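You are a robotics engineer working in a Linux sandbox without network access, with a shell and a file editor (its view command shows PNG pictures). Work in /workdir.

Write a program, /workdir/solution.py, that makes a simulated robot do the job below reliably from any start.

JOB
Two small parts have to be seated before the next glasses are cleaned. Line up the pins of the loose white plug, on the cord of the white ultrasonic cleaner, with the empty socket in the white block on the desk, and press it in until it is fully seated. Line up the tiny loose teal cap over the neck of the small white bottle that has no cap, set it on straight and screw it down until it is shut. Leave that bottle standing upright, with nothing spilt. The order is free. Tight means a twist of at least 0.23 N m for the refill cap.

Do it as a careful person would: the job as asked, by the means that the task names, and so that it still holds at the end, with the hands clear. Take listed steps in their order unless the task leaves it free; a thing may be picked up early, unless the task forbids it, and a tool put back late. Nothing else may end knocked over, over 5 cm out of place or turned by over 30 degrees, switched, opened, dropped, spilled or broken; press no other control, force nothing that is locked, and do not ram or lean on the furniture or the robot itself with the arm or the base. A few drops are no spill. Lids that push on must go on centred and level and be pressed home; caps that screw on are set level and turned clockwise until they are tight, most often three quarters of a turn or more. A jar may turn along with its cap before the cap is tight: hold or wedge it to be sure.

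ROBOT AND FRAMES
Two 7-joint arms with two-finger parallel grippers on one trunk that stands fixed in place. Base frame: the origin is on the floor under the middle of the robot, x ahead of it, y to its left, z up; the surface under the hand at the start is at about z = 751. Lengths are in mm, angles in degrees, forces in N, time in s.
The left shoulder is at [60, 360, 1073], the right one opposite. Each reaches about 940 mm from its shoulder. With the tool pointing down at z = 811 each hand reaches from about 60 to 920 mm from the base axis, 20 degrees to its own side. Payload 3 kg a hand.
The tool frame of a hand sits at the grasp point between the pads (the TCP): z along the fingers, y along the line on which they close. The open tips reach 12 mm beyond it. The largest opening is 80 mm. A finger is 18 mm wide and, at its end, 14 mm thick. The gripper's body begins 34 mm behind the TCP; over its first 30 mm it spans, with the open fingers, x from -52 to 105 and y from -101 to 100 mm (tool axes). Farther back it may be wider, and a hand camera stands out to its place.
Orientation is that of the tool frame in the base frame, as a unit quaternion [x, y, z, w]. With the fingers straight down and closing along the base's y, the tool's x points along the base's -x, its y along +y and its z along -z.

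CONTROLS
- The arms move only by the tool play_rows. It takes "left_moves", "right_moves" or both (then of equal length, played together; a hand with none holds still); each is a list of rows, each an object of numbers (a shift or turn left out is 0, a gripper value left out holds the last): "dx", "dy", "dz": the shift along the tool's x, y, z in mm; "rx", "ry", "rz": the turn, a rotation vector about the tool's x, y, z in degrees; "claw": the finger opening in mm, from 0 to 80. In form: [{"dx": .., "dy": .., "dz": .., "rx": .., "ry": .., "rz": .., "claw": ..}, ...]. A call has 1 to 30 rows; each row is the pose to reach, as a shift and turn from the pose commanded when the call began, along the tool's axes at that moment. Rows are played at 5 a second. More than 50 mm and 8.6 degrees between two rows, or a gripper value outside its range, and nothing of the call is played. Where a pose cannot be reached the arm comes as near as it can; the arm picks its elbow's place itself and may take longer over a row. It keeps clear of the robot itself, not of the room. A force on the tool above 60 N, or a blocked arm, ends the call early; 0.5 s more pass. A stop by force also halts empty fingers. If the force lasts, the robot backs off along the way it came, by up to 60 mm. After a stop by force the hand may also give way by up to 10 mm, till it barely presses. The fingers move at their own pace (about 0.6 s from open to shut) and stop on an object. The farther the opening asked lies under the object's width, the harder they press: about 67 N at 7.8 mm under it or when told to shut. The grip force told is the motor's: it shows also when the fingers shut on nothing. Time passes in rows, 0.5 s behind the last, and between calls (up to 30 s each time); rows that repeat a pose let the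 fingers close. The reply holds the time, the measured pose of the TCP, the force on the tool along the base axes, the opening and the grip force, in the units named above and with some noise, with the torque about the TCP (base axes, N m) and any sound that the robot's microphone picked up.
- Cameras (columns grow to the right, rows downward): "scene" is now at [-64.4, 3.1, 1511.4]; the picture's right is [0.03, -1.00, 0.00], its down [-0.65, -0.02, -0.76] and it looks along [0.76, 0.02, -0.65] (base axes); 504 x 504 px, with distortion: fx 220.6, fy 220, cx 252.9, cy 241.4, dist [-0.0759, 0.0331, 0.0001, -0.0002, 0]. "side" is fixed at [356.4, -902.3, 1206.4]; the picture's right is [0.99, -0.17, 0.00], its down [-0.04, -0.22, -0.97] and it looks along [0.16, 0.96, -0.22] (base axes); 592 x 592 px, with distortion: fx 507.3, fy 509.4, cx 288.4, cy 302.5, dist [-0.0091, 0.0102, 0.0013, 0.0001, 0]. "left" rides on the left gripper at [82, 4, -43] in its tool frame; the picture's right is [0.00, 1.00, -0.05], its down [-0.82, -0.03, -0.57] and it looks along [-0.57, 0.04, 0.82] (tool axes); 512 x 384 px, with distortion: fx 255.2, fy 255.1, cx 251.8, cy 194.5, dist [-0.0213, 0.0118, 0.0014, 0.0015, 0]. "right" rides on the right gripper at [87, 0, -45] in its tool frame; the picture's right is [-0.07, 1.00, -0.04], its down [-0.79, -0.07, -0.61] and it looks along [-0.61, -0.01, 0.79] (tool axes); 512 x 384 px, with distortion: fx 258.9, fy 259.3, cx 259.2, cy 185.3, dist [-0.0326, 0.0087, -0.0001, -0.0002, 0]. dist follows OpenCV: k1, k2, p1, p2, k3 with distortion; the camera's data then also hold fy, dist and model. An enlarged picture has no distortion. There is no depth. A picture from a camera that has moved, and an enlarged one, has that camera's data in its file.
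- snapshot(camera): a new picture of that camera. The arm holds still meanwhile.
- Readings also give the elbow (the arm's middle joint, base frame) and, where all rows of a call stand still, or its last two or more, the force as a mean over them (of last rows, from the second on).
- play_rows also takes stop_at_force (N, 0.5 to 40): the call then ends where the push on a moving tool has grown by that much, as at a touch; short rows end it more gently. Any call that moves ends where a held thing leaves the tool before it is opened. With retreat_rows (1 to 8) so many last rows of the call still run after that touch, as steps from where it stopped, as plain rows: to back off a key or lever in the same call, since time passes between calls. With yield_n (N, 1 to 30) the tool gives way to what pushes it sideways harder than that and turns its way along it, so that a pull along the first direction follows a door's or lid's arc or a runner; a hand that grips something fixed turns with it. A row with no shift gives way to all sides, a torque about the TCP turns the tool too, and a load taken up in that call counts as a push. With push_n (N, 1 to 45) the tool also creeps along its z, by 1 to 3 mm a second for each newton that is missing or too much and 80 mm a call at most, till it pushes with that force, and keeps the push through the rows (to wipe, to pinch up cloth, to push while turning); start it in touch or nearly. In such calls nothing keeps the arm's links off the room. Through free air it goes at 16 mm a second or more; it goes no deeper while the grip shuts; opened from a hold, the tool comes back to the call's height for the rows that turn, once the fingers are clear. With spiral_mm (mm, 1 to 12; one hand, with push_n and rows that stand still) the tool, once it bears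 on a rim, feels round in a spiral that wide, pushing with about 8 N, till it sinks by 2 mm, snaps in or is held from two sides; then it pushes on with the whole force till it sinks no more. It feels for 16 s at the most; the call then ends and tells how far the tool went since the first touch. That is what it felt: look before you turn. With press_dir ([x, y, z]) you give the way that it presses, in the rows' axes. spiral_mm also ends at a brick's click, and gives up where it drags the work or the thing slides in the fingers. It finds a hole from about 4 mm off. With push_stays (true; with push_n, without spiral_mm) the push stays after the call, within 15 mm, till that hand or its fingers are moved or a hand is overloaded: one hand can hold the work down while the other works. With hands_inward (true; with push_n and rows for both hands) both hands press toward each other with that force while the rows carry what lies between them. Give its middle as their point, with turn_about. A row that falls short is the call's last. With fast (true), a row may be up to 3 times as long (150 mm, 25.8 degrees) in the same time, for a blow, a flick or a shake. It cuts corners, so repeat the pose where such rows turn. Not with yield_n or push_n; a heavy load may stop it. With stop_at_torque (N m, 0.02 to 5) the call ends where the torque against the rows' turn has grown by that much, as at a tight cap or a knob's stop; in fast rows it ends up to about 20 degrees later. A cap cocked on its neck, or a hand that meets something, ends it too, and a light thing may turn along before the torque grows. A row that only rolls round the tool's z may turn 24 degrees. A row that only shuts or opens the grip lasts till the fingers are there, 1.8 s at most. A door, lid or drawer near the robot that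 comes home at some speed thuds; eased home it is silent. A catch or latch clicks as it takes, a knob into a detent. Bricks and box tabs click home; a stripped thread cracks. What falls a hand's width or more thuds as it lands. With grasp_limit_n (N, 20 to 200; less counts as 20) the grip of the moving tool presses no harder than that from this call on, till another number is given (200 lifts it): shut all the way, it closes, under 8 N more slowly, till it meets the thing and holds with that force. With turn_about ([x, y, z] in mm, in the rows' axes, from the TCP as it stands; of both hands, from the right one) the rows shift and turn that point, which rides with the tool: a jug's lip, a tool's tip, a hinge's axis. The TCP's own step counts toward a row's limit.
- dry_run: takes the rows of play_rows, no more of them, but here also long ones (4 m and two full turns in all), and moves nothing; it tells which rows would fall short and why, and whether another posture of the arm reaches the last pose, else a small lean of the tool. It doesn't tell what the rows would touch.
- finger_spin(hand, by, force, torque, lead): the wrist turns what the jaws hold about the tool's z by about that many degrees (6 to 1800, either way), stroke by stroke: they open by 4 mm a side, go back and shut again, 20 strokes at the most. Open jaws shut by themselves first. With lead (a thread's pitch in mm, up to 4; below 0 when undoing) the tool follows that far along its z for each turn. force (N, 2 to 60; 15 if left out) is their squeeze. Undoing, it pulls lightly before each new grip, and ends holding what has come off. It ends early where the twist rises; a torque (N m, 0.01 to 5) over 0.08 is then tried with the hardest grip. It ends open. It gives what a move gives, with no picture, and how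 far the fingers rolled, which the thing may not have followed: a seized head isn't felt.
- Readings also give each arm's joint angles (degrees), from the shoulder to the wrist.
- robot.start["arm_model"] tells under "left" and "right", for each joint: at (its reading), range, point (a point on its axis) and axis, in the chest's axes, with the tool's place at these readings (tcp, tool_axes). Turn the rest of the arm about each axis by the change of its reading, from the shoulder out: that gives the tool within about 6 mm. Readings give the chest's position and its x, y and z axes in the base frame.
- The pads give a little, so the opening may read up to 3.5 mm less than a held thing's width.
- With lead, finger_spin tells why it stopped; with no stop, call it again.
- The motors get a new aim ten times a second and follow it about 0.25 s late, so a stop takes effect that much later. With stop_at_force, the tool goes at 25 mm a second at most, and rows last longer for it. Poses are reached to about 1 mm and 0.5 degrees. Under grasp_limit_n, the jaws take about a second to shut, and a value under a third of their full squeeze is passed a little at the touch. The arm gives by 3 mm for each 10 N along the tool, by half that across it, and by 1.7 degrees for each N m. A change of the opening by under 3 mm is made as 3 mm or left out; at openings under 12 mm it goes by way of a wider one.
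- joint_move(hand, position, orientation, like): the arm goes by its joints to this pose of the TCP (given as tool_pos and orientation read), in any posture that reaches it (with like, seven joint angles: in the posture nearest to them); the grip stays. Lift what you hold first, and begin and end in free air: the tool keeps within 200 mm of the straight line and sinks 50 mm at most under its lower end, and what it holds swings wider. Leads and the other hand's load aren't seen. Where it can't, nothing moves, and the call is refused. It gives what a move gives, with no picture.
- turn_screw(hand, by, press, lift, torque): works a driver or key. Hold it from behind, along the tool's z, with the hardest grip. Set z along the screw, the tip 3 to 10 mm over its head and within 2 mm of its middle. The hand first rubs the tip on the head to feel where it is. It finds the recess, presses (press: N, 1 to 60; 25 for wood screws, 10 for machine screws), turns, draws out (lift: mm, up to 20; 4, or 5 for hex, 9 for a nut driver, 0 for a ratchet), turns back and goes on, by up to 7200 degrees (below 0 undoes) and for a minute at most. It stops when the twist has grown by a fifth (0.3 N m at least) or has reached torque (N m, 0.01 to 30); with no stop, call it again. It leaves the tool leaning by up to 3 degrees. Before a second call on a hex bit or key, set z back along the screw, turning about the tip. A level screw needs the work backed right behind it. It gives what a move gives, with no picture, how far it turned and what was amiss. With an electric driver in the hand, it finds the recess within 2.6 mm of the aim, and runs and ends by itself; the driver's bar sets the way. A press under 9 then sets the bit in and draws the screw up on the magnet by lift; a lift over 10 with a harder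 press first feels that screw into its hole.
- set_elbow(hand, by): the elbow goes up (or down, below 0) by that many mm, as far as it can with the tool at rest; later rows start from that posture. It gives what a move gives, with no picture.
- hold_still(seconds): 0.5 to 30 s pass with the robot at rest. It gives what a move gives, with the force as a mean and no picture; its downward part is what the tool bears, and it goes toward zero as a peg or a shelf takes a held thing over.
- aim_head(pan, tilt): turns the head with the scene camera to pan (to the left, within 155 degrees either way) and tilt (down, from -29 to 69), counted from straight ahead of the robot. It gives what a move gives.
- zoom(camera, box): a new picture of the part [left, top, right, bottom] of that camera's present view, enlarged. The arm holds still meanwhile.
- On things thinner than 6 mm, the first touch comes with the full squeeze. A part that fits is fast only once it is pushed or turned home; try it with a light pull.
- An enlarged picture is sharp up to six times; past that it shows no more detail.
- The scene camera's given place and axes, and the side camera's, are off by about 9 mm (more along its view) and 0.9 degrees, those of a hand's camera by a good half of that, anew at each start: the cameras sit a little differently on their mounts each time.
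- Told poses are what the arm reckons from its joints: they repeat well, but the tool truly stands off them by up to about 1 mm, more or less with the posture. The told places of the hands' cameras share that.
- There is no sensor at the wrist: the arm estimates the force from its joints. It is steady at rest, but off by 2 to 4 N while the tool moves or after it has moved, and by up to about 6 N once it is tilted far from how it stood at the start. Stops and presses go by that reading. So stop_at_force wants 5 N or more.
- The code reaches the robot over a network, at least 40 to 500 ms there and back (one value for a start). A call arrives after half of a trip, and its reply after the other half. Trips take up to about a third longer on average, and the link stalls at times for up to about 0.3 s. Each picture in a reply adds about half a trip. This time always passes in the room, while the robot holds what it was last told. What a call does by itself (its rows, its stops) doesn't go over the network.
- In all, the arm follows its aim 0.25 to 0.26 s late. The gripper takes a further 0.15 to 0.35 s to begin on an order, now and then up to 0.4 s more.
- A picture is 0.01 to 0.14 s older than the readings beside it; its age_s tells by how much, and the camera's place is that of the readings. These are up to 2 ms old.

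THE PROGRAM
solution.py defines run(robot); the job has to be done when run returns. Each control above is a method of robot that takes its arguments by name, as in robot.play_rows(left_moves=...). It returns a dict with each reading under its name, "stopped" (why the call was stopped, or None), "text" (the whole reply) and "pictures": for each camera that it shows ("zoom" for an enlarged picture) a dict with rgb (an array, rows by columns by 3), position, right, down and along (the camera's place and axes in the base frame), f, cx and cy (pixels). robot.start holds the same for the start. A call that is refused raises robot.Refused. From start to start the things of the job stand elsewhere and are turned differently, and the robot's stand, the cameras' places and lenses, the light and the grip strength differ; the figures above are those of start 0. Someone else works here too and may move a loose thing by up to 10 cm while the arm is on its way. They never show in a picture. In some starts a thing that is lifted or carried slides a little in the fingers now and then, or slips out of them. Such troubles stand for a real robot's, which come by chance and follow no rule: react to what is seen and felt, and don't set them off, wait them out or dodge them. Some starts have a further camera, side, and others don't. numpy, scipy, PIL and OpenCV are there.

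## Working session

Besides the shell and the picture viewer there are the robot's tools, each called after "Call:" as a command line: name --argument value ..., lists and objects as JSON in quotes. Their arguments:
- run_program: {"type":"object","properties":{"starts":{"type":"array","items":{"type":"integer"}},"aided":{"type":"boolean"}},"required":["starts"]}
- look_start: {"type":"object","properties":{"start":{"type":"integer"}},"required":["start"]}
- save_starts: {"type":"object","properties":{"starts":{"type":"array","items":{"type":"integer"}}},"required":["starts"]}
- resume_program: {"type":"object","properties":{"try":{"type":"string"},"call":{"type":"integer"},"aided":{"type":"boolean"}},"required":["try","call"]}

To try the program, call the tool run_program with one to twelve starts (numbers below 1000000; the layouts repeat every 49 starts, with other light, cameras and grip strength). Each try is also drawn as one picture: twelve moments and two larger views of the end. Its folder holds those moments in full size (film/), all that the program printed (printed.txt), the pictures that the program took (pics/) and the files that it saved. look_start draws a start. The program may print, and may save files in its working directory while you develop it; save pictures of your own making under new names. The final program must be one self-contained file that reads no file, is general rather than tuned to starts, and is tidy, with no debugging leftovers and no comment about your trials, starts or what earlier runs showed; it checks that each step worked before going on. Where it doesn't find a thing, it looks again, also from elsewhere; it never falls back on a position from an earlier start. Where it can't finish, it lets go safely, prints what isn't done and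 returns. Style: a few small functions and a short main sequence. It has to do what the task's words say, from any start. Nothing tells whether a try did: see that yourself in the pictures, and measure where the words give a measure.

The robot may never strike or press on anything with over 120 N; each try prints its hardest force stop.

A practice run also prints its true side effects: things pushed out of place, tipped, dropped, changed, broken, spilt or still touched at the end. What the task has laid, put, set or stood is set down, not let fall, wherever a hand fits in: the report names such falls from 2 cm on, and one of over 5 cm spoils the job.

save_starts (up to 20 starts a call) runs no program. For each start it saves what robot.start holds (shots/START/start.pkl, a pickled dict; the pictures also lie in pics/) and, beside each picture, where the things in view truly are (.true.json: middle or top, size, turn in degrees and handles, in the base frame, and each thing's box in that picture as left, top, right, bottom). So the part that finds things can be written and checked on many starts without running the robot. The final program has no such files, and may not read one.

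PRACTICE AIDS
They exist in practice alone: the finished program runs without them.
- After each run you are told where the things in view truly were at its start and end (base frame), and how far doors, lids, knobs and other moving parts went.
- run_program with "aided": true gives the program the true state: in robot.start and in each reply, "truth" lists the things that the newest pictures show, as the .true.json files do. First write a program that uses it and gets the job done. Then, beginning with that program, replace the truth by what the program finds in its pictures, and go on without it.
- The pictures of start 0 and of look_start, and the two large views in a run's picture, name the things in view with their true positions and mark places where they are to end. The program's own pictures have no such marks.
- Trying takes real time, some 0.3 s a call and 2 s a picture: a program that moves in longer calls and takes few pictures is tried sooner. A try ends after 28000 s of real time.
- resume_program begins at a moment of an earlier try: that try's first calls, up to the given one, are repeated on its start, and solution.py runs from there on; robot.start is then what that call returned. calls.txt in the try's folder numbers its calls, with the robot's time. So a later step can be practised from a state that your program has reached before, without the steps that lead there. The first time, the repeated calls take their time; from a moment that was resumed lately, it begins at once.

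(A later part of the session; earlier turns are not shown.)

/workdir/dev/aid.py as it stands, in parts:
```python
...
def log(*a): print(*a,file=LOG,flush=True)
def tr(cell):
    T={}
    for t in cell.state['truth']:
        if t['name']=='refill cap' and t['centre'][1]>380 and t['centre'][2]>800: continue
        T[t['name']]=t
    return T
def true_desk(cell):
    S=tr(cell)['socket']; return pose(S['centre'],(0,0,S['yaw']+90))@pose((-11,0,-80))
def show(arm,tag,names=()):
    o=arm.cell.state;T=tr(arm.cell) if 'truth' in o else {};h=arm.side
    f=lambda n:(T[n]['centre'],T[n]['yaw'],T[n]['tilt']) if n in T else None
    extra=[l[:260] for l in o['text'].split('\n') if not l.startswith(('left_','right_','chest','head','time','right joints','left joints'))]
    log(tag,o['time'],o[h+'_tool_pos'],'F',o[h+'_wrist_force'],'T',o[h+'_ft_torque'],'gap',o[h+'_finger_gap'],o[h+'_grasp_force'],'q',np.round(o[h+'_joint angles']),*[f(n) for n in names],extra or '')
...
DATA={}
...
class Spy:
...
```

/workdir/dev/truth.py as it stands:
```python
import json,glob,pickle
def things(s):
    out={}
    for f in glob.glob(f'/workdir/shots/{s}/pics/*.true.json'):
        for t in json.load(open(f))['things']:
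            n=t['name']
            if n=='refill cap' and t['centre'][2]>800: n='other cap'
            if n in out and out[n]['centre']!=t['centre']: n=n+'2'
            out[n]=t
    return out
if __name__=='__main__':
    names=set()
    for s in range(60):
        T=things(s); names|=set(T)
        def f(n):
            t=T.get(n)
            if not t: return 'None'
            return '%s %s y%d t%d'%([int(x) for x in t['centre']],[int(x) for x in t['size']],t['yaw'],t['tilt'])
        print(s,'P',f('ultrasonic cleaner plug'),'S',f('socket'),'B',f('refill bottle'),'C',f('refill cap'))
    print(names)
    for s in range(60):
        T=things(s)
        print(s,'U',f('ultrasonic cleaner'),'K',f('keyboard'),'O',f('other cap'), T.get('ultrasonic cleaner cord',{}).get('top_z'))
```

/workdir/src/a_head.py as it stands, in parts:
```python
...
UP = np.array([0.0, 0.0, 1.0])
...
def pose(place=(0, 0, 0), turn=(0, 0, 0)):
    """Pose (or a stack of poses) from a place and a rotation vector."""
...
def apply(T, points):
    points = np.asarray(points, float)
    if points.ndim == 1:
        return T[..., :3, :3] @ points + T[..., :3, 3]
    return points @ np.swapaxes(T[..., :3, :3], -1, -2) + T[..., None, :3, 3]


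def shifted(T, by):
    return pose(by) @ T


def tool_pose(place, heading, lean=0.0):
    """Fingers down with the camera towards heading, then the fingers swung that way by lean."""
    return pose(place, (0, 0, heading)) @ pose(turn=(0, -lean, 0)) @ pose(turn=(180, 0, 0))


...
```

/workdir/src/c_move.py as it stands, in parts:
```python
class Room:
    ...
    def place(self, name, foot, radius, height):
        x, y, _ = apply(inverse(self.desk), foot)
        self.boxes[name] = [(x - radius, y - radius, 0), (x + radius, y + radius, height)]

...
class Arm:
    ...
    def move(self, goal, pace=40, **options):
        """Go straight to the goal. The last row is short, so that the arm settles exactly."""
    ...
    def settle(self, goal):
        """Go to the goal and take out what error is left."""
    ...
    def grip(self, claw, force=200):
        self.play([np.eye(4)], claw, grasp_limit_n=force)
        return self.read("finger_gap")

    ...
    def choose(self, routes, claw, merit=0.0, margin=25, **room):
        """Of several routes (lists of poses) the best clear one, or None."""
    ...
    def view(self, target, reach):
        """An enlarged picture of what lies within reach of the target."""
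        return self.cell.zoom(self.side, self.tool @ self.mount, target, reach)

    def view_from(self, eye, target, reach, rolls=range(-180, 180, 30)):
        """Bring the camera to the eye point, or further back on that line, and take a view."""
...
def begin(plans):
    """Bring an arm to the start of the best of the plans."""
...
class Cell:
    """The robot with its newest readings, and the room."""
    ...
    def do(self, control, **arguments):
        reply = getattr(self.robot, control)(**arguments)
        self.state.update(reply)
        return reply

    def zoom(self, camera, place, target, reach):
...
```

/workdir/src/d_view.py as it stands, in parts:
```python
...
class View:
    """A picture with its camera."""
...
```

```bash
cd /workdir && cat src/c_move.py src/d_view.py
```

```text
class Room:
    """Boxes that the arms keep clear of, in the desk frame.

    That frame lies on the desk under the socket's holes, with x into the socket and y to the left.
    """

    def __init__(self):
        self.desk = None
        self.boxes = {
            "shelf": [(-78, 95, 250), (235, 1000, 320)], "shelf end": [(-78, 68, 234), (235, 95, 320)],
            "shelf leg": [(50, 68, 0), (200, 105, 250)], "block": [(0, -54, 0), (70, 54, 128)],
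            "cleaner": [(-252, 290, 0), (-122, 500, 100)], "glasses": [(-52, 229, 0), (-22, 365, 44)],
            "temples": [(-40, 240, 0), (115, 380, 42)],
            "lamp": [(-80, -230, 290), (240, -80, 460)], "monitor": [(70, 400, 320), (170, 1030, 680)],
            "jug": [(-545, 600, 0), (-230, 940, 150)], "left things": [(-300, 545, 0), (235, 1200, 130)],
            "back": [(130, -400, 0), (400, 1200, 250)], "wall": [(240, -900, 0), (400, 1500, 1500)]}

    def place(self, name, foot, radius, height):
        x, y, _ = apply(inverse(self.desk), foot)
        self.boxes[name] = [(x - radius, y - radius, 0), (x + radius, y + radius, height)]

    def clearance(self, centres, radii, skip):
        """For each set of spheres, the least gap to the boxes and the least height over the desk."""
        local = apply(inverse(self.desk), centres).astype(np.float32).T.copy()
        gaps = np.inf
        for name, box in self.boxes.items():
            if name not in skip:
                gaps = np.minimum(gaps, sum((v - v.clip(low, high)) ** 2 for v, low, high in zip(local, *box)))
        return (np.sqrt(gaps).T - radii).min(1), (local[2].T - radii).min(1)


class Arm:
    """One arm: its readings, its moves and the choice of its postures."""

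    def __init__(self, cell, side):
        self.cell, self.side = cell, side
        self.mount = inverse(self.tool) @ cell.lenses[side].pose
        self.kin = Kinematics(cell.state["arm_model"][side], cell.state["chest position"], self.mount)
        self.rest = tool_pose((400, 480 if side == "left" else -480, 1200), 180)

    def read(self, name):
        return np.array(self.cell.state[f"{self.side}_{name}"], float)

    @property
    def tool(self):
        return pose(self.read("tool_pos"), Rotation.from_quat(self.read("orientation")).as_rotvec(degrees=True))

    @property
    def other(self):
        return self.cell.right if self.side == "left" else self.cell.left

    def play(self, steps, claw=None, **options):
        """Play steps given in the tool frame; tells why the call was stopped, if it was."""
        rows = [dict(zip(("dx", "dy", "dz", "rx", "ry", "rz"), map(float, (*T[:3, 3], *turn_of(T))))) for T in steps]
        if claw is not None:
            rows = [dict(row, claw=claw) for row in rows]
        return self.cell.do("play_rows", **{f"{self.side}_moves": rows}, **options)["stopped"]

    def move(self, goal, pace=40, **options):
        """Go straight to the goal. The last row is short, so that the arm settles exactly."""
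        step = inverse(self.tool) @ goal
        way, turn = length(step[:3, 3]), length(turn_of(step))
        count = int(max(way / pace, turn / 8)) + 1
        if count > 28:
            return self.move(between(self.tool, goal, [0.5])[0], pace, **options) or self.move(goal, pace, **options)
        last = 1 / max(way / 2.5, turn / 1.2, 1)
        shares = [*np.linspace(0, 1 - last, count + 1)[1:], 1] if last < 0.5 else [1]
        return self.play(between(np.eye(4), step, shares), **options)

    def settle(self, goal):
        """Go to the goal and take out what error is left."""
        self.move(goal, 20)
        for _ in range(3):
            step = inverse(self.tool) @ goal
            if max(length(step[:3, 3]), length(turn_of(step))) < 0.3:
                break
            self.play([step @ pose((0, 0, -2.5))] * 2 + [step])

    def grip(self, claw, force=200):
        self.play([np.eye(4)], claw, grasp_limit_n=force)
        return self.read("finger_gap")

    def clearance(self, Q, claw, skip=(), beside=None):
        """For each posture, the least gap to the room and the other arm, and the least height over the desk."""
        centres, radii = self.kin.spheres(Q, claw)
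        gap, height = self.cell.room.clearance(centres, radii, skip)
        beside = self.other.read("joint angles") if beside is None else beside
        others, sizes = self.other.kin.spheres(beside[None], 60)
        apart = (cdist(centres.reshape(-1, 3), others[0]) - sizes).min(1).reshape(len(Q), -1)
        return np.minimum(gap, (apart - radii).min(1)), height

    def choose(self, routes, claw, merit=0.0, margin=25, **room):
        """Of several routes (lists of poses) the best clear one, or None."""
        routes = np.array(routes)
        now = self.read("joint angles")
        index = np.repeat(np.arange(len(routes)), len(SEEDS) + 1)
        Q = np.tile([now, *SEEDS], (len(routes), 1))
        worth, first = np.full(len(Q), np.inf), None
        legs = [between(routes[:, k - 1], routes[:, k], (0.25, 0.5, 0.75, 1)) for k in range(1, routes.shape[1])]
        for goals in itertools.chain([routes[:, 0]], *legs):
            Q, keep = self.kin.solve(Q, goals[index], 20 if first is None else 5)
            first = Q if first is None else first
            gap = np.minimum(*self.clearance(Q, claw, **room))
            worth = np.minimum(worth, 2 * np.minimum(gap / margin, 1) + np.minimum(self.kin.slack(Q) / 20, 1))
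            keep &= gap > 0
            if not keep.any():
                return None
            Q, index, worth, first = Q[keep], index[keep], worth[keep], first[keep]
        worth += np.broadcast_to(merit, len(routes))[index] - length(first[:, :5:2]) / 400 - length(first - now) / 600
        best = worth.argmax()
        return Plan(worth[best], self, routes[index[best]], first[best])

    def way_to(self, goal):
        """A short chain of postures from here to the goal that keeps clear of things and high over the desk."""
        claw = self.read("finger_gap")
        way = np.linspace(self.read("joint angles"), goal, 4)
        for spread in (0, 30, 30, 20, 20, 15, 15, 10, 10, 5, 5):
            ways = np.tile(way, (40 if spread else 1, 1, 1))
            ways[1:, 1:3] += spread * RNG.normal(size=ways[1:, 1:3].shape) * RNG.random((len(ways) - 1, 2, 1))
            ways[1:, 1:3] = ways[1:, 1:3].clip(self.kin.low + 8, self.kin.high - 8)
            Q = np.linspace(ways[:, :-1], ways[:, 1:], 10, axis=2)
            gap, height = np.reshape(self.clearance(Q.reshape(-1, 7), claw), (2, -1, 3, 10))
            risk = (np.maximum(0, 1 - gap / 45) ** 3 * 30 + np.maximum(0, 1 - height / 150) ** 2 * 30).mean(2)
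            best = (length(np.diff(ways, axis=1)) * (1 + risk)).sum(1).argmin()
            way, least = ways[best], np.minimum(gap, height)[best]
            if risk[best].max() < 0.1:
                break
        if least.min() < min(0, least[0, 0] - 2):
            raise Failed("the arm has no clear way")
        return way if spread else way[::3]

    def travel(self, goal):
        """Go to a posture by the joints, in stages short enough to keep to the planned way."""
        way = self.way_to(goal)
        for a, b in zip(way, way[1:]):
            for Q in np.linspace(a, b, int(abs(b - a)[:6].max() / 45) + 2)[1:]:
                T = self.kin.chain(Q[None])[0, 6] @ self.kin.tool
                self.cell.do("joint_move", hand=self.side, position=T[:3, 3].tolist(), like=Q.tolist(),
                             orientation=Rotation.from_matrix(T[:3, :3]).as_quat().tolist())

    def park(self):
        begin([self.choose([[self.rest]], 80)])

    def view(self, target, reach):
        """An enlarged picture of what lies within reach of the target."""
        return self.cell.zoom(self.side, self.tool @ self.mount, target, reach)

    def view_from(self, eye, target, reach, rolls=range(-180, 180, 30)):
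        """Bring the camera to the eye point, or further back on that line, and take a view."""
        along = unit(target - eye)
        right = unit(np.cross(UP, along))
        turn = turn_of(np.array([right, np.cross(along, right), along]).T)
        options = np.array(list(itertools.product((0, 60, 140, 240), rolls)))
        routes = [[pose(eye, turn) @ pose((0, 0, -back), (0, 0, roll)) @ inverse(self.mount)] for back, roll in options]
        begin([self.choose(routes, 80, -options[:, 0] / 150, margin=50)])
        return self.view(target, reach)


def begin(plans):
    """Bring an arm to the start of the best of the plans."""
    plan = max(filter(None, plans), key=lambda plan: plan.worth, default=None)
    if plan is None:
        raise Failed("no arm can get there")
    plan.arm.travel(plan.posture)
    return plan


class Cell:
    """The robot with its newest readings, and the room."""

    def __init__(self, robot):
        self.robot, self.state, self.room = robot, dict(robot.start), Room()
        self.lenses = {name: View(picture) for name, picture in robot.start["pictures"].items()}
        self.corrections = {name: np.eye(4) for name in self.lenses}
        self.left, self.right = Arm(self, "left"), Arm(self, "right")

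    def do(self, control, **arguments):
        reply = getattr(self.robot, control)(**arguments)
        self.state.update(reply)
        return reply

    def zoom(self, camera, place, target, reach):
        lens = self.lenses[camera]
        x, y, depth = apply(inverse(place @ self.corrections[camera]), target)
        half = lens.size * min(0.5, reach * lens.focal / depth / lens.size[1])
        middle = np.clip(lens.middle + lens.focal * np.array([x, y]) / depth, half, lens.size - half)
        box = [int(v) for v in (*(middle - half), *(middle + half))]
        return View(self.robot.zoom(camera=camera, box=box)["pictures"]["zoom"], self.corrections[camera])


# ---------------------------------------------------------------- pictures

class View:
    """A picture with its camera."""

    def __init__(self, picture, correction=np.eye(4)):
        self.rgb = np.asarray(picture["rgb"], np.float32)
        axes = np.array([picture[name] for name in ("right", "down", "along")]).T
        self.pose = pose(picture["position"], turn_of(axes)) @ correction
        self.focal, self.middle = picture["f"], np.array([picture["cx"], picture["cy"]])
        self.size = np.array(self.rgb.shape[1::-1])
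```

```bash
cd /workdir && cat dev/mk.sh dev/aid.py dev/off.py dev/t_cap.py
```

```text
#!/bin/bash
# mk.sh test-file [src parts...]
cd /workdir; t=$1; cat src/[a-y]_*.py dev/aid.py $t > solution.py
import pickle, time
np.set_printoptions(precision=2,suppress=True,linewidth=220)
LOG=open('log.txt','w')
def log(*a): print(*a,file=LOG,flush=True)
def tr(cell):
    T={}
    for t in cell.state['truth']:
        if t['name']=='refill cap' and t['centre'][1]>380 and t['centre'][2]>800: continue
        T[t['name']]=t
    return T
def true_desk(cell):
    S=tr(cell)['socket']; return pose(S['centre'],(0,0,S['yaw']+90))@pose((-11,0,-80))
def show(arm,tag,names=()):
    o=arm.cell.state;T=tr(arm.cell) if 'truth' in o else {};h=arm.side
    f=lambda n:(T[n]['centre'],T[n]['yaw'],T[n]['tilt']) if n in T else None
    extra=[l[:260] for l in o['text'].split('\n') if not l.startswith(('left_','right_','chest','head','time','right joints','left joints'))]
    log(tag,o['time'],o[h+'_tool_pos'],'F',o[h+'_wrist_force'],'T',o[h+'_ft_torque'],'gap',o[h+'_finger_gap'],o[h+'_grasp_force'],'q',np.round(o[h+'_joint angles']),*[f(n) for n in names],extra or '')
def zoomat(arm,P,half):
    C=arm.tool@arm.mount; d=apply(inverse(C),P); u=arm.lens.middle+arm.lens.focal*d[:2]/d[2]; r=half*arm.lens.focal/d[2]
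    W,H=arm.lens.size
    return arm.cell.do('zoom',camera=arm.side,box=[max(0,int(u[0]-r*4/3)),max(0,int(u[1]-r)),int(min(W,u[0]+r*4/3)),int(min(H,u[1]+r))])
DATA={}
def keep(tag,v):
    DATA.setdefault(tag,[]).append(dict(rgb=v.rgb.astype(np.uint8),position=v.pose[:3,3],right=v.pose[:3,0],down=v.pose[:3,1],along=v.pose[:3,2],f=v.focal,cx=v.middle[0],cy=v.middle[1])); return v
def dump(): pickle.dump(DATA,open('data.pkl','wb'))
class Spy:
    def __init__(s,r): s.r=r; s.start=r.start; s.Refused=r.Refused; s.note(r.start)
    def note(s,o):
        for t in o.get('truth',[]):
            if t['name']=='refill cap' and t['centre'][1]>380 and t['centre'][2]>800: continue
            DATA.setdefault('truth',{}).setdefault(t['name'],[]).append(t)
        return o
    def __getattr__(s,n): return lambda **k: s.note(getattr(s.r,n)(**k))
def collect(cell):
    desk=cell.room.desk; D=lambda *p:apply(desk,p); now=lambda n:np.array(DATA['truth'][n][-1]['centre'])
    sc=View(cell.do('snapshot',camera='scene')['pictures']['scene'])
    keep('scene_socket',cell.zoom('scene',sc.pose,(870,-170,830),260))
    keep('scene_front',cell.zoom('scene',sc.pose,D(-420,250,40),380))
    keep('scene_cap',cell.zoom('scene',sc.pose,D(-370,115,10),170))
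    keep('scene_mat',cell.zoom('scene',sc.pose,D(-130,150,20),220))
    B=now('refill bottle')-[0,0,52]; cell.room.place('bottle',B,22,107)
    a=cell.left
    for eye,roll in (((-330,60,260),[0,30,-30]),((-220,40,220),[-90,-60,60,90]),((-200,0,330),[150,180,-150])):
        keep('left_socket',a.view_from(D(*eye),D(0,0,80),75,roll)); show(a,'v')
    keep('left_cap',a.view_from(now('refill cap')+[-80,40,220],now('refill cap'),50))
    keep('left_bottle',a.view_from(B+[-60,80,260],B+[0,0,70],80))
    a.park(); a=cell.right
    for eye,roll in (((-280,-20,230),[0]),((-170,-130,200),[-90,-60]),((-190,90,230),[60,90]),((-140,0,170),[0]),((-150,-20,300),[150,180,-150])):
        keep('socket',a.view_from(D(*eye),D(0,0,80),75,roll)); show(a,'v')
    for eye in ((-200,-30,270),(-380,110,260),(-300,290,300),(-220,140,330)):
        keep('mat',a.view_from(D(*eye),D(-130,160,20),200)); keep('plug',a.view(now('ultrasonic cleaner plug'),60)); show(a,'v')
    for d in ((-90,-60,200),(30,-100,200)):
        keep('cap',a.view_from(now('refill cap')+d,now('refill cap'),50))
    for d in ((-100,-60,250),(30,-110,250)):
        keep('bottle',a.view_from(now('refill bottle')-[0,0,52]+d,now('refill bottle')+[0,0,18],80)); keep('neck',a.view(now('refill bottle')+[0,0,52],30))
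    dump()
import sys,glob,pickle,os,time
sys.path.insert(0,'/workdir/dev')
from truth import things
exec(''.join(open(f).read() for f in sorted(glob.glob('/workdir/src/[a-y]_*.py'))))
np.set_printoptions(precision=2,suppress=True,linewidth=220)
class Fake:
    def __init__(s,k): s.start=pickle.load(open(f'/workdir/shots/{k}/start.pkl','rb'))
def fake(k):
    cell=Cell(Fake(k)); T=things(k); S=T['socket']
    cell.room.desk=pose(S['centre'],(0,0,S['yaw']+90))@pose((-11,0,-80))
    for a in (cell.left,cell.right):
        Q,ok=a.kin.solve(a.read('joint angles')[None],a.rest[None]); setq(a,Q[0])
    return cell,T
def setq(a,q):
    T=a.kin.chain(np.array(q,float)[None])[0,6]@a.kin.tool; s=a.cell.state
    s[a.side+'_joint angles']=q; s[a.side+'_tool_pos']=T[:3,3]; s[a.side+'_orientation']=Rotation.from_matrix(T[:3,:3]).as_quat()
def why(a,q,claw,n=3):
    c,r=a.kin.spheres(q[None],claw); L=apply(inverse(a.cell.room.desk),c[0]); o=[]
    g=L[:,2]-r; g[:2]+=25; o.append((g.min().round(),'floor',int(g.argmin())))
    for name,(lo,hi) in a.cell.room.boxes.items():
        g=length(L-np.clip(L,lo,hi))-r; o.append((g.min().round(),name,int(g.argmin())))
    return ' '.join('%s#%d:%d'%(b,c,a) for a,b,c in sorted(o)[:n])
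def run(robot):
    cell=Cell(Spy(robot)); T=tr(cell); desk=cell.room.desk=true_desk(cell); a=cell.right
    N=['refill cap','refill bottle']
    for arm in (cell.left,cell.right): arm.move(arm.rest)
    cell.do('aim_head',pan=0,tilt=45)
    collect(cell); T={k:v[-1] for k,v in DATA['truth'].items()}; cell.do('snapshot',camera='right')
    B=np.array(T['refill bottle']['centre'])-[0,0,52]; C=np.array(T['refill cap']['centre'])+[0,0,8]
    M=B+[0,0,104]
    tp=lambda p,h=180,l=0:tool_pose(p,h,l)
    p=begin([a.choose([[tp(C+[0,0,150],h),tp(C,h),tp(M+[0,0,60],h),tp(M,h)] for h in range(0,360,30)],50)])
    h=np.degrees(np.arctan2(p.route[0][1,0],p.route[0][0,0])); ex=p.route[0][:3,0]
    a.grip(50); a.settle(p.route[1]); a.grip(0); show(a,'grip',N)
    a.move(p.route[0]); a.settle(p.route[2]); cell.do('snapshot',camera='right'); show(a,'over',N)
    def hook(M):
        at=lambda x,d,th: tp(M+ex*(10.3+x)-UP*d,h,-th)@pose((-10.3,0,-15.3))
        a.settle(at(2.5,-5,18)); I=inverse(a.tool)
        st=a.play([I@at(*r) for r in ((2.5,-1,18),(2.5,2,18),(2.5,2,18),(0,2,18),(-1.5,2,18),(-2.2,2.3,12),(-2.8,2.6,6),(-3.3,3,0),(-3.3,4,0))])
        z1=a.tool[2,3]-15.3-M[2]
        a.move(at(-1,11,0),2,stop_at_force=7)
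        return z1,a.tool[2,3]-15.3-M[2]
    for off in ((0,0,0),(1,0,0),(0,1,0),(-1,0,0),(0,-1,0),(0,0,1),(0,0,-1),(0,0,0)):
        a.move(shifted(a.tool,(0,0,20)),5)
        M=np.array(tr(cell)['refill bottle']['centre']); M[2]=B[2]+104
        r=hook(M+off); T=tr(cell); log('hook',off,np.round(r,1),np.array(T[N[1]]['centre'])-M,T[N[1]]['tilt'],T[N[0]]['tilt'])
    if a.tool[2,3]>M[2]+12.5: return
    z=a.tool[2,3]
    for k in range(2):
        a.grip(40); 
        back=a.read('joint angles')[6]+195
        P=np.array(tr(cell)[N[0]]['centre'])+[0,0,6]
        hh=np.degrees(np.arctan2(a.tool[1,0],a.tool[0,0]))
        a.move(tp(P+UP*4,hh))
        a.play([pose(turn=(0,0,-t)) for t in np.linspace(0,back,int(back/20)+2)[1:]]) if back<175 else [a.play([pose(turn=(0,0,-t)) for t in np.linspace(0,back/2,int(back/40)+2)[1:]]) for _ in range(2)]
        hh=np.degrees(np.arctan2(a.tool[1,0],a.tool[0,0])); a.move(tp(P,hh))
        a.grip(0); show(a,'regrip',N)
        for j in range(3):
            a.play([np.eye(4)]*(5 if j==0 else 0)+[pose(turn=(0,0,t)) for t in np.linspace(0,100,9)[1:]],push_n=20); show(a,'turn',N)
        a.play([pose((0,0,-6))]); show(a,'unload',N)
    a.grip(40); a.move(shifted(a.tool,(0,0,100))); show(a,'up',N); a.park()
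    B=np.array(tr(cell)['refill bottle']['centre'])-[0,0,52]
    out=[]
    for a in (cell.left,cell.right):
        for h in range(-150,151,30):
            R=[]
            for pitch,hh in ((6,62),(12,57),(20,50)):
                g=tool_pose(B+[0,0,hh],h,90-pitch)@pose((0,0,-3)); R.append([g@pose((10,0,-70)),g])
            p=a.choose(R,70,margin=15)
            if not p: continue
            R=[]
            for lean in (45,55,65):
                for az in (240,205,170):
                    g=[tool_pose(B+[0,0,105],h+az-d,lean) for d in (0,50)]; R.append([g[0]@pose((0,0,-50)),*g])
            q=a.other.choose(R,40,margin=20,beside=a.kin.solve(p.posture[None],p.route[-1])[0][0])
            if q: out.append((p.worth+q.worth,p,q))
    _,p,q=max(out,key=lambda o:o[0]); H,a=p.arm,q.arm; log(H.side,p.posture,q.posture,p.route[1],q.route[1])
    cell.room.place('bottle',B,22,107)
    H.grip(70); begin([p]); H.move(p.route[1],15); show(H,'H at',N); H.grip(0); show(H,'H grip',N)
    begin([q]); a.move(q.route[1],15); show(a,'at',N)
    for k in range(3):
        cell.do('hold_still',seconds=.5); show(a,'free %s'%H.read('ft_torque'),N)
        a.grip(0); show(a,'grip %s'%H.read('ft_torque'),N)
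        o=[]
        for j in range(14):
            ax=a.tool[:3,:3].T@-UP
            a.play([pose(turn=ax*t) for t in ([1],[.5,1,1.5,2],[1,2,3])[k]]); T=tr(cell)
            o.append((a.read('ft_torque')[2],H.read('ft_torque')[2],T[N[0]]['yaw'],T[N[1]]['yaw'],length(H.read('wrist_force'))))
            if 'sound' in cell.state['text'] or 'crack' in cell.state['text']: show(a,'snd')
        log(np.array(o).T)
        a.grip(40); show(a,'open %s'%H.read('ft_torque'),N); a.move(q.route[1])
    cell.do('snapshot',camera=H.side); cell.do('snapshot',camera=a.side); cell.do('snapshot',camera='side'); a.move(q.route[0]); H.grip(70); H.move(p.route[0],15); show(H,'end',N)
```

```bash
cd /workdir && cat dev/t_plug.py; echo ------; cat dev/t_help.py; echo -----; cat dev/truth.py dev/mont.py; echo ----; cut -c1-330 runs/019_start0/log.txt | tail -14; cut -c1-330 runs/019_start20/log.txt | tail -62
```

```text
def run(robot):
    cell=Cell(robot); T=tr(cell); desk=cell.room.desk=true_desk(cell); a=cell.right
    cell.room.place('bottle',T['refill bottle']['centre'],22,107)
    N=['ultrasonic cleaner plug']; p=T[N[0]]
    for arm in (cell.left,cell.right): arm.move(arm.rest)
    cell.do('aim_head',pan=0,tilt=45)
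    P=pose(p['centre'],(0,0,p['yaw']))@pose(turn=(p['tilt'],0,0))@pose((0,0,-2.5))   # origin: middle of the pin face
    seat=desk@pose((0,0,80))@np.array([[0,0,-1,0],[-1,0,0,0],[0,1,0,0],[0,0,0,1.]])
    routes=[];merit=[]
    for phi in (25,32,40,47,55):
        G=tool_pose((0,2,16),90,-phi)
        g=P@G; up=shifted(g,(0,0,90))
        pre=seat@pose((0,0,120))@G
        routes.append([g@pose((0,0,-130)),g,up,pre,seat@pose((0,0,40))@G,seat@pose((0,0,-2))@G]); merit.append(-abs(phi-40)/50)
    t=time.time(); ch=a.choose(routes,55,merit); log('plan',time.time()-t,ch and ch[1:]); 
    r=ch[0]
    a.grip(55)
    t=time.time();a.travel(ch[1]); show(a,'travel',N); log(time.time()-t, r[0][:3,3])
    cell.do('snapshot',camera='right'); zoomat(a,P[:3,3],50)
    a.move(r[1],20); show(a,'down',N); zoomat(a,P[:3,3],50)
    a.grip(0); show(a,'grip',N); zoomat(a,P[:3,3],50)
    a.move(r[2],20); show(a,'up',N)
    a.move(r[3]); show(a,'pre',N); cell.do('snapshot',camera='right'); zoomat(a,a.tool[:3,3],50)
    a.move(r[4]); show(a,'pre2',N); cell.do('snapshot',camera='right'); cell.do('snapshot',camera='side')
    fw=desk[:3,0]
    a.move(shifted(r[4],fw*16)); show(a,'near',N); zoomat(a,seat[:3,3],40)
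    a.move(shifted(r[4],fw*45),2,stop_at_force=6); show(a,'touch',N); zoomat(a,seat[:3,3],40)
    d=(a.tool[:3,:3].T@fw).tolist()
    a.play([np.eye(4)]*10,push_n=45,press_dir=d,spiral_mm=5); show(a,'spiral',N); zoomat(a,seat[:3,3],40)
    a.play([np.eye(4)]*10,push_n=45,press_dir=d); show(a,'push',N); zoomat(a,seat[:3,3],40)
    cell.do('hold_still',seconds=1); show(a,'hold',N)
    a.grip(55); show(a,'open',N); zoomat(a,seat[:3,3],40)
    a.move(a.tool@pose((0,0,-80))); show(a,'back',N); zoomat(a,seat[:3,3],50); log(T['socket'])
------
def run(robot):
    cell=Cell(robot); T=tr(cell); desk=cell.room.desk=true_desk(cell); a=cell.right
    cell.room.place('bottle',T['refill bottle']['centre'],22,107)
    N=['ultrasonic cleaner plug']
    for arm in (cell.left,cell.right): arm.move(arm.rest)
    cell.do('aim_head',pan=0,tilt=45)
    sc=View(cell.do('snapshot',camera='scene')['pictures']['scene'])
    d=apply(inverse(sc.pose),apply(desk,(-130,150,0))); u=sc.middle+sc.focal*d[:2]/d[2]; r=210*sc.focal/d[2]
    def shot(): cell.do('zoom',camera='scene',box=[int(v) for v in (*(u-r),*(u+r))])
    shot()
    for rnd,stage in enumerate([(-230,100),(-220,20)]):
        p=tr(cell)[N[0]]
        P=pose(p['centre'],(0,0,p['yaw']))@pose(turn=(min(29,p['tilt']),0,0))@pose((0,0,-2.5))
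        c=apply(P,(0,0,12)); cl=apply(inverse(desk),c)
        nat=np.degrees(np.arctan2(stage[1]-292,stage[0]+165)-np.arctan2(cl[1]-292,cl[0]+165))
        if rnd: nat=(80-(p['yaw']-T['socket']['yaw']-180)+180)%360-180
        R=[];M=[];D=[]
        for mis in (0,15,-15,30,-30,45,-45):
          for h in (90,-90):
            for lean in (0,20,35,45,55):
              for roll in (0,10):
                g=tool_pose(c+[0,0,2],p['yaw']+h+mis,lean)@pose(turn=(0,0,roll))@pose((0,0,-6))
                for f in (0.4,1):
                  e=pose(apply(desk,(*stage,cl[2])),(0,0,nat*f))@shifted(g,-c)
                  R.append([g@pose((0,0,-90)),g,shifted(g,(0,0,5)),shifted(e,(0,0,20)),e,e@pose((0,0,-90))]); M.append(-(mis/45)**2+f*.5); D.append((mis,lean,roll,nat*f))
        t=time.time()
        chs=[(ch[2],arm,ch) for arm in (cell.right,cell.left) if (ch:=arm.choose(R,56,M))]
        if not chs: log('none'); return
        _,a,ch=max(chs,key=lambda x:x[0]); r=ch[0]; rr=r; r=210*sc.focal/d[2]
        log('plan',time.time()-t,a.side,ch[1:],D[np.argmin([abs(np.array(x)-rr).sum() for x in R])])
        a.grip(56); a.travel(ch[1]); show(a,'travel',N)
        a.move(rr[1],20); show(a,'down',N); log(a.clearance(a.read('joint angles')[None],56)); cell.do('snapshot',camera=a.side)
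        a.grip(0,40); show(a,'grip',N)
        for g in rr[2:5]: a.move(g,20); show(a,'mv',N)
        a.grip(60); show(a,'open',N)
        a.move(rr[5],20); show(a,'up',N); a.park(); shot(); show(a,'park',N)
-----
import json,glob,pickle
def things(s):
    out={}
    for f in glob.glob(f'/workdir/shots/{s}/pics/*.true.json'):
        for t in json.load(open(f))['things']:
            n=t['name']
            if n=='refill cap' and t['centre'][2]>800: n='other cap'
            if n in out and out[n]['centre']!=t['centre']: n=n+'2'
            out[n]=t
    return out
if __name__=='__main__':
    names=set()
    for s in range(60):
        T=things(s); names|=set(T)
        def f(n):
            t=T.get(n)
            if not t: return 'None'
            return '%s %s y%d t%d'%([int(x) for x in t['centre']],[int(x) for x in t['size']],t['yaw'],t['tilt'])
        print(s,'P',f('ultrasonic cleaner plug'),'S',f('socket'),'B',f('refill bottle'),'C',f('refill cap'))
    print(names)
    for s in range(60):
        T=things(s)
        print(s,'U',f('ultrasonic cleaner'),'K',f('keyboard'),'O',f('other cap'), T.get('ultrasonic cleaner cord',{}).get('top_z'))
import sys,cv2,numpy as np
def mont(files,out,cols=3,scale=1.0,crop=None,labels=None):
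    ims=[]
    for i,f in enumerate(files):
        im=cv2.imread(f) if isinstance(f,str) else f
        if im is None: continue
        if crop: im=im[crop[1]:crop[3],crop[0]:crop[2]]
        if scale!=1: im=cv2.resize(im,None,fx=scale,fy=scale,interpolation=cv2.INTER_CUBIC if scale>1 else cv2.INTER_AREA)
        im=im.copy()
        lab=labels[i] if labels else (f[-30:] if isinstance(f,str) else '')
        cv2.putText(im,str(lab),(3,12),0,0.4,(0,255,255),1)
        ims.append(im)
    h=max(i.shape[0] for i in ims);w=max(i.shape[1] for i in ims)
    rows=(len(ims)+cols-1)//cols
    M=np.zeros((rows*h,cols*w,3),np.uint8)
    for k,i in enumerate(ims):
        M[k//cols*h:k//cols*h+i.shape[0],k%cols*w:k%cols*w+i.shape[1]]=i
    cv2.imwrite(out,M)
if __name__=='__main__':
    mont(sys.argv[4:],sys.argv[1],int(sys.argv[2]),float(sys.argv[3]))
----
v 50.9 [620.2, -165.6, 962.2] F [0.6, -0.2, -0.8] T [0.22, 0.0, 0.1] gap 80.0 0.1 q [ -2.  12.  13. 130. -83.   2. -34.] 
v 54.5 [535.6, -86.6, 979.5] F [0.7, 1.8, -0.8] T [0.07, 0.02, 0.19] gap 80.0 0.0 q [  6.   4.  25. 131. -10.  38.  19.] 
v 57.3 [575.3, 9.8, 1002.4] F [0.8, -0.4, -0.8] T [0.14, 0.13, 0.06] gap 80.0 0.1 q [ 15.  13.  21. 118.  -2.  34.  90.] 
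v 62.2 [613.8, -29.1, 994.3] F [-0.6, 0.8, 0.1] T [0.05, -0.14, -0.01] gap 80.0 0.0 q [ 31.  23.  11. 103. -51.  67. -38.] 
grip 87.5 [454.2, -95.9, 767.1] F [1.1, 0.1, -1.0] T [0.1, 0.18, 0.13] gap 24.4 66.9 q [ 23.  26.   8. 140. -13.  15.  43.] ([455.0, -96.0, 759.0], -89.0, 0) ([306.0, 183.0, 803.0], 168.0, 0) 
over 96.5 [306.2, 183.1, 914.8] F [-1.1, -0.2, 1.4] T [0.06, -0.06, 0.19] gap 24.4 67.2 q [ 40.  22.  27. 116. -14.  45.  75.] ([307.0, 183.0, 906.0], -89.0, 0) ([306.0, 183.0, 803.0], 168.0, 0) ['taken']
hook (0, 0, 0) [0.9 0.6] [  4.   1. -52.] 0 1
hook (1, 0, 0) [0.9 0.9] [  6.   1. -52.] 0 1
hook (0, 1, 0) [0.8 0.8] [  3.   2. -52.] 0 0
hook (-1, 0, 0) [0.9 0.9] [  3.   1. -52.] 0 0
hook (0, -1, 0) [0.7 0.8] [  4.  -1. -52.] 0 0
hook (0, 0, 1) [-0.1 -0.1] [  5.   1. -52.] 0 0
hook (0, 0, -1) [1.6 1.8] [  5.   1. -52.] 0 0
hook (0, 0, 0) [0.9 0.8] [  4.   1. -52.] 0 0
v 51.1 [734.2, -219.2, 983.5] F [1.3, 1.1, -0.9] T [-0.34, 0.18, -0.13] gap 80.0 0.0 q [  9.  21.   3. 111. -14.  27.  24.] 
v 56.6 [753.8, -223.0, 948.1] F [1.9, -2.4, 1.3] T [-0.27, 0.15, -0.05] gap 80.0 0.1 q [  14.   27.   -0.  110. -125.   33.  -23.] 
v 60.5 [678.8, -166.1, 958.6] F [1.0, 0.6, -0.7] T [-0.29, -0.16, -0.09] gap 80.0 0.0 q [ 10.  18.   3. 124. -48.   6. -59.] 
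v 63.9 [615.1, -81.2, 978.7] F [0.3, -2.1, 0.3] T [0.19, -0.13, 0.03] gap 80.0 0.1 q [ 15.  14.  13. 118. -10.  37.  24.] 
v 66.6 [681.9, 18.0, 1003.0] F [0.6, 1.3, -0.9] T [-0.38, 0.04, -0.08] gap 80.0 0.1 q [27. 35.  6. 78. -6. 65. 73.] 
v 70.7 [694.8, -29.9, 988.7] F [1.0, -0.6, -0.1] T [-0.24, 0.03, -0.32] gap 80.0 0.1 q [ 28.  38.  12.  78. -46.  76. -42.] 
grip 96.4 [526.6, -82.1, 763.8] F [-0.2, 0.4, 0.8] T [-0.21, -0.22, 0.08] gap 24.1 37.6 q [ 23.  32.   6. 126.  -8.  22.  66.] ([527.0, -82.0, 756.0], -47.0, 0) ([485.0, 1.0, 800.0], -146.0, 0) 
over 103.7 [485.1, 2.0, 912.2] F [2.3, -0.3, 1.1] T [-0.24, 0.26, -0.05] gap 24.1 37.8 q [ 28.  15.  12. 125.  -5.  41.  74.] ([485.0, 2.0, 904.0], -47.0, 1) ([485.0, 1.0, 800.0], -146.0, 0) ['taken']
hook (0, 0, 0) [ 0.9 -7.1] [  3.  -2. -52.] 0 0
hook (1, 0, 0) [-4.2 -7.2] [  3.  -1. -51.] 0 0
hook (0, 1, 0) [-3.9 -7.2] [  3.   0. -52.] 0 0
hook (-1, 0, 0) [-3.4 -7. ] [  2.  -2. -52.] 0 0
hook (0, -1, 0) [-4.2 -6.8] [  3.  -1. -51.] 0 0
hook (0, 0, 1) [-4.5 -8.1] [  1.  -1. -51.] 0 0
hook (0, 0, -1) [-4.3 -6.3] [  3.  -1. -52.] 0 0
hook (0, 0, 0) [-3.8 -7.1] [  2.   0. -52.] 0 0
regrip 200.2 [502.0, -9.8, 857.9] F [0.2, 0.2, 1.5] T [-0.27, 0.0, 0.04] gap 24.1 37.6 q [ -20.   42.   60.  121.  -50.   49. -169.] ([502.0, -10.0, 852.0], -47.0, 0) ([502.0, -10.0, 800.0], -145.0, 0) 
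turn 203.5 [503.0, -8.4, 856.7] F [-3.6, -2.4, 18.9] T [-0.21, -0.1, 0.09] gap 24.1 37.8 q [ -6.  30.  44. 122. -34.  40. -79.] ([503.0, -8.0, 851.0], -147.0, 0) ([503.0, -8.0, 800.0], -144.0, 0) 
turn 205.7 [503.6, -7.7, 855.8] F [-1.5, -0.6, 18.9] T [-0.24, -0.05, -0.03] gap 24.1 38.6 q [ 13.  24.  25. 124. -18.  35.  10.] ([504.0, -8.0, 851.0], 114.0, 0) ([504.0, -8.0, 800.0], -145.0, 0) 
turn 208.0 [503.7, -7.8, 854.9] F [-1.1, -0.4, 15.9] T [-0.24, 0.22, 0.08] gap 24.1 38.0 q [ 32.  22.   6. 124.  -4.  34. 101.] ([504.0, -8.0, 850.0], 14.0, 0) ([504.0, -8.0, 800.0], -145.0, 0) 
unload 208.9 [503.4, -8.4, 855.0] F [1.9, 0.9, 3.5] T [-0.1, 0.14, 0.06] gap 24.1 37.8 q [ 32.  22.   6. 124.  -4.  34. 101.] ([504.0, -8.0, 850.0], 14.0, 0) ([504.0, -8.0, 800.0], -145.0, 0) 
regrip 218.6 [503.2, -7.5, 855.7] F [1.2, -0.8, 1.5] T [-0.08, 0.17, -0.19] gap 24.1 38.3 q [ -16.   38.   56.  121.  -46.   45. -168.] ([503.0, -8.0, 850.0], 14.0, 0) ([503.0, -8.0, 800.0], -145.0, 0) 
turn 221.9 [503.9, -7.0, 854.6] F [-3.0, -1.3, 18.6] T [-0.22, 0.06, 0.06] gap 24.1 38.0 q [ -1.  29.  39. 122. -29.  38. -78.] ([504.0, -7.0, 849.0], -87.0, 0) ([504.0, -7.0, 800.0], -145.0, 0) 
turn 224.2 [504.3, -5.9, 853.8] F [-0.8, 0.0, 19.0] T [-0.18, 0.15, 0.26] gap 24.1 37.5 q [ 18.  24.  20. 123. -14.  34.  12.] ([505.0, -6.0, 848.0], 174.0, 0) ([505.0, -6.0, 800.0], -146.0, 0) 
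turn 226.5 [505.8, -5.4, 853.2] F [-1.0, -0.3, 22.8] T [-0.23, -0.18, 0.2] gap 24.1 38.4 q [ 37.  23.   1. 124.  -1.  33. 102.] ([506.0, -6.0, 848.0], 74.0, 0) ([506.0, -6.0, 800.0], 156.0, 0) 
unload 227.3 [504.4, -6.3, 853.2] F [2.3, 0.8, 8.6] T [-0.12, -0.07, 0.08] gap 24.1 37.6 q [ 37.  23.   1. 124.  -1.  34. 103.] ([505.0, -6.0, 848.0], 73.0, 0) ([505.0, -6.0, 800.0], 155.0, 0) 
up 230.5 [503.7, -7.3, 948.8] F [0.4, 1.2, -0.4] T [-0.14, -0.06, -0.01] gap 40.3 0.0 q [ 37.  12.   1. 122.  -0.  46. 103.] ([505.0, -7.0, 848.0], 73.0, 0) ([505.0, -7.0, 800.0], 155.0, 0) 
right [ 2.85 60.46 20.75 75.03 30.89 97.42 41.04] [ 31.03  22.32  23.02 123.11 -70.88  57.67 -45.35] [[ -0.3    0.5   -0.81 507.44]
 [  0.17   0.87   0.47  -8.41]
 [  0.94   0.    -0.34 799.03]
 [  0.     0.     0.     1.  ]] [[  0.61   0.5    0.61 505.  ]
 [  0.35  -0.87   0.35  -7.  ]
 [  0.71   0.    -0.71 853.  ]
 [  0.     0.     0.     1.  ]]
H at 246.1 [507.6, -9.1, 798.1] F [-0.7, -0.8, 0.4] T [0.35, 0.04, -0.2] gap 70.2 0.0 q [ 5. 58. 21. 87. 33. 88. 38.] ([505.0, -7.0, 848.0], 73.0, 0) ([505.0, -7.0, 800.0], 155.0, 0) 
H grip 248.1 [507.7, -9.1, 798.1] F [-0.7, -0.6, 0.4] T [0.35, 0.06, -0.19] gap 42.3 37.2 q [ 5. 58. 21. 87. 33. 88. 38.] ([504.0, -7.0, 848.0], 73.0, 0) ([504.0, -7.0, 800.0], 155.0, 0) 
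at 257.9 [504.4, -7.2, 853.1] F [-0.2, 0.9, 2.0] T [-0.81, 0.28, 0.16] gap 80.0 0.1 q [ 30.  27.  19. 121. -76.  54. -43.] ([504.0, -8.0, 848.0], 73.0, 0) ([504.0, -7.0, 800.0], 156.0, 0) 
free [ 0.24 -0.06 -0.39] 259.1 [504.3, -7.3, 853.2] F [-0.1, 0.8, 2.0] T [-0.83, 0.28, 0.17] gap 80.0 0.1 q [ 30.  27.  19. 121. -76.  54. -43.] ([504.0, -8.0, 848.0], 73.0, 0) ([504.0, -7.0, 800.0], 156.0, 0) 
grip [ 0.24 -0.07 -0.35] 260.6 [504.3, -7.5, 853.3] F [0.0, 0.4, 2.1] T [-0.87, 0.29, 0.18] gap 24.1 38.3 q [ 30.  27.  19. 121. -76.  54. -43.] ([504.0, -7.0, 848.0], 73.0, 0) ([504.0, -7.0, 800.0], 156.0, 0) 
[[  0.25   0.32   0.4    0.4    0.5    0.39   0.52   0.6    0.69   0.72   0.69   0.81   0.65   0.53]
 [ -0.5   -0.68  -0.82  -0.87  -0.91  -0.98  -1.01  -1.01  -1.04  -1.01  -0.89  -0.94  -0.9   -0.83]
 [ 73.    72.    72.    71.    71.    71.    71.    71.    71.    71.    71.    71.    71.    71.  ]
 [155.   155.   155.   155.   155.   155.   155.   154.   154.   154.   155.   154.   155.   155.  ]
 [  2.34   2.21   2.26   2.81   2.43   2.64   3.24   2.79   3.04   2.6    2.4    1.9    2.44   1.76]]
open [ 0.21  0.04 -0.29] 274.1 [504.4, -7.2, 853.2] F [-0.8, 1.3, 2.3] T [-0.65, 0.3, 0.04] gap 39.7 0.0 q [ 28.  24.  18. 126. -88.  45. -45.] ([504.0, -7.0, 848.0], 73.0, 0) ([504.0, -7.0, 800.0], 155.0, 0) 
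free [ 0.22  0.06 -0.3 ] 276.5 [505.1, -7.3, 852.6] F [0.2, 0.3, 2.8] T [-0.56, 0.47, 0.15] gap 39.7 0.1 q [ 30.  27.  19. 121. -76.  55. -44.] ([504.0, -8.0, 848.0], 73.0, 0) ([504.0, -8.0, 800.0], 155.0, 0) 
grip [ 0.25  0.12 -0.3 ] 277.7 [505.1, -7.2, 852.6] F [0.3, 0.7, 2.7] T [-0.53, 0.44, 0.19] gap 24.1 37.9 q [ 30.  27.  19. 121. -76.  54. -44.] ([504.0, -8.0, 848.0], 73.0, 0) ([504.0, -8.0, 800.0], 156.0, 0) 
[[  0.5    0.61   0.6    0.61   0.65   0.6    0.51   0.52   0.39   0.4    0.31   0.34   0.31   0.23]
 [ -0.59  -0.67  -0.71  -0.68  -0.78  -0.74  -0.71  -0.65  -0.68  -0.82  -0.75  -0.9   -0.73  -0.72]
 [ 72.    72.    71.    71.    71.    71.    71.    71.    72.    72.    72.    72.    72.    72.  ]
 [155.   155.   155.   154.   154.   154.   155.   155.   155.   155.   155.   155.   155.   155.  ]
 [  1.19   1.34   0.64   2.01   1.64   0.65   1.83   1.45   1.29   1.32   1.13   1.66   1.97   2.03]]
open [ 0.28  0.   -0.4 ] 299.8 [505.2, -7.1, 853.3] F [0.1, 2.4, 3.3] T [-0.52, 0.67, 0.06] gap 40.3 0.1 q [  27.   23.   16.  128. -102.   36.  -46.] ([504.0, -8.0, 848.0], 73.0, 0) ([504.0, -8.0, 801.0], 155.0, 0) 
free [ 0.29  0.   -0.42] 302.6 [505.0, -6.9, 852.9] F [0.9, 1.6, 2.8] T [-0.61, 0.42, 0.12] gap 40.3 0.0 q [ 31.  27.  19. 121. -76.  54. -44.] ([505.0, -8.0, 848.0], 73.0, 0) ([504.0, -8.0, 801.0], 155.0, 0) 
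grip [ 0.29  0.04 -0.39] 303.9 [504.9, -7.0, 853.0] F [0.9, 0.9, 2.7] T [-0.63, 0.43, 0.06] gap 24.1 38.0 q [ 31.  27.  19. 121. -76.  54. -44.] ([504.0, -7.0, 848.0], 73.0, 0) ([504.0, -7.0, 800.0], 156.0, 0) 
[[  0.41   0.55   0.61   0.48   0.47   0.48   0.47   0.37   0.24   0.29   0.41   0.46   0.55   0.45]
 [ -0.71  -0.9   -0.91  -0.8   -0.73  -0.82  -0.74  -0.7   -0.65  -0.85  -0.98  -1.08  -1.18  -1.06]
 [ 72.    71.    71.    71.    72.    72.    72.    72.    73.    72.    72.    71.    71.    71.  ]
 [155.   155.   155.   155.   155.   155.   155.   155.   155.   155.   155.   155.   155.   155.  ]
 [  2.09   3.91   3.55   2.67   3.08   5.01   4.24   2.91   4.02   3.37   3.62   3.38   3.06   3.35]]
open [ 0.35  0.06 -0.4 ] 323.1 [505.2, -7.0, 852.7] F [0.1, 1.8, 2.5] T [-0.61, 0.6, -0.04] gap 40.3 0.0 q [  24.   23.   15.  128. -119.   26.  -44.] ([504.0, -7.0, 848.0], 73.0, 0) ([505.0, -7.0, 800.0], 156.0, 0) 
end 330.5 [561.2, -39.4, 832.4] F [-2.2, -1.7, 0.3] T [0.14, -0.11, -0.47] gap 70.2 0.1 q [ 3. 60. 20. 75. 31. 98. 41.] ([504.0, -8.0, 848.0], 73.0, 0) ([504.0, -8.0, 800.0], 156.0, 0) 
```

View /workdir/start0/pics/000_scene.png

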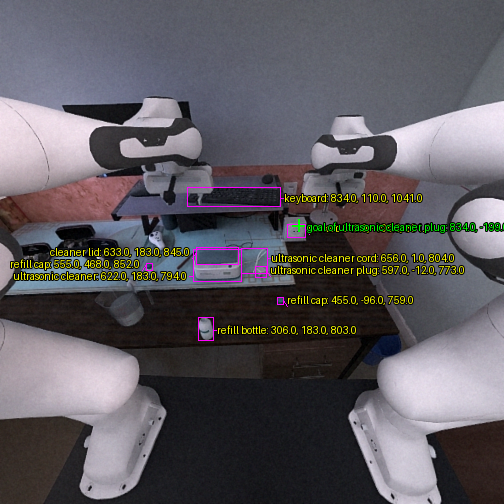

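```bash
cd /workdir && grep -h "^grip\|^hook" runs/019_start28/log.txt runs/019_start38/log.txt | cut -c1-200; cat > dev/t_hook.py <<'EOF'
def run(robot):
    cell=Cell(Spy(robot)); T=tr(cell); desk=cell.room.desk=true_desk(cell); a=cell.right
    N=['refill cap','refill bottle']
    for arm in (cell.left,cell.right): arm.move(arm.rest)
    cell.do('aim_head',pan=0,tilt=45)
    sc=View(cell.do('snapshot',camera='scene')['pictures']['scene'])
    cell.zoom('scene',sc.pose,apply(desk,(-370,115,10)),100)
    T={k:v[-1] for k,v in DATA['truth'].items()}; log(T[N[0]],T[N[1]])
    B=np.array(T['refill bottle']['centre'])-[0,0,52]; C=np.array(T['refill cap']['centre'])+[0,0,8]
    cell.room.place('bottle',B,22,107)
    M=B+[0,0,104]
    tp=lambda p,h=180,l=0:tool_pose(p,h,l)
    p=begin([a.choose([[tp(C+[0,0,150],h),tp(C,h),tp(M+[0,0,60],h),tp(M,h)] for h in (180,)],50)])
    h=180; ex=p.route[0][:3,0]
    a.grip(50); a.settle(p.route[1]); a.grip(0); show(a,'grip',N)
    a.move(p.route[0]); a.settle(p.route[2]); cell.do('snapshot',camera='right'); show(a,'over',N)
    L=cell.left
    L.view_from(M+[0,260,0],M,30,[0,180]); show(L,'L')
    at=lambda x,d,th: tp(M+ex*(10.3+x)-UP*d,h,-th)@pose((-10.3,0,-15.3))
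    for force in (200,20):
        a.grip(0,force); show(a,'force',N)
        M=np.array(tr(cell)['refill bottle']['centre']); M[2]=B[2]+104
        a.settle(at(2.5,-5,18))
        for r in ((2.5,2,18),(0,2,18),(-1.5,2,18),(-2.2,2.3,12),(-2.8,2.6,6),(-3.3,3,0),(-3.3,5,0),(-2,5,0)):
            a.move(at(*r)); L.view(M,30); show(a,str(r),N)
        a.move(at(-1,11,0),2,stop_at_force=7); show(a,'down',N)
        a.move(shifted(a.tool,(0,0,20)),5)
EOF
dev/mk.sh dev/t_hook.py
```

```text
grip 115.9 [529.9, 11.8, 754.2] F [-0.2, -2.0, -0.5] T [0.28, -0.05, 0.04] gap 24.8 24.2 q [  24.   40.   13.  114.  -18.   28. -130.] ([530.0, 11.0, 746.0], -91.0, 0) ([417.0, -42.0, 791.0], 52.0, 0)
hook (0, 0, 0) [-2.8 -7.4] [ -3.  -1. -52.] 0 0
hook (1, 0, 0) [-3.1 -7.5] [ -1.   0. -52.] 0 0
hook (0, 1, 0) [-4.3 -7.4] [ -2.   1. -52.] 0 0
hook (-1, 0, 0) [-3.8 -7.5] [ -3.   0. -52.] 0 0
hook (0, -1, 0) [-3.3 -7.3] [ -2.  -1. -52.] 0 0
hook (0, 0, 1) [-3.9 -8.5] [ -2.   0. -52.] 0 0
hook (0, 0, -1) [-3.9 -6.2] [ -2.   0. -52.] 0 0
hook (0, 0, 0) [-3.5 -7.3] [ -2.   0. -52.] 0 0
grip 98.3 [401.8, 2.9, 757.2] F [0.3, -0.8, -0.2] T [0.22, -0.07, 0.13] gap 24.1 31.6 q [ 31.  30.  13. 134. -21.  18. -28.] ([402.0, 3.0, 750.0], -138.0, 0) ([387.0, 156.0, 795.0], -125.0, 0) 
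hook (0, 0, 0) [-4.  -7.9] [  1.   3. -52.] 0 0
hook (1, 0, 0) [-4.1 -8.1] [  1.   2. -52.] 0 0
hook (0, 1, 0) [-4.5 -8.2] [  0.   4. -52.] 0 0
hook (-1, 0, 0) [-3.9 -8. ] [  0.   2. -52.] 0 0
hook (0, -1, 0) [-4.9 -8.3] [  1.   1. -52.] 0 0
hook (0, 0, 1) [-4.3 -9.4] [  1.   2. -52.] 0 0
hook (0, 0, -1) [-3.5 -7.1] [  0.   3. -52.] 0 0
hook (0, 0, 0) [-4.8 -8.2] [  1.   2. -52.] 0 0
```

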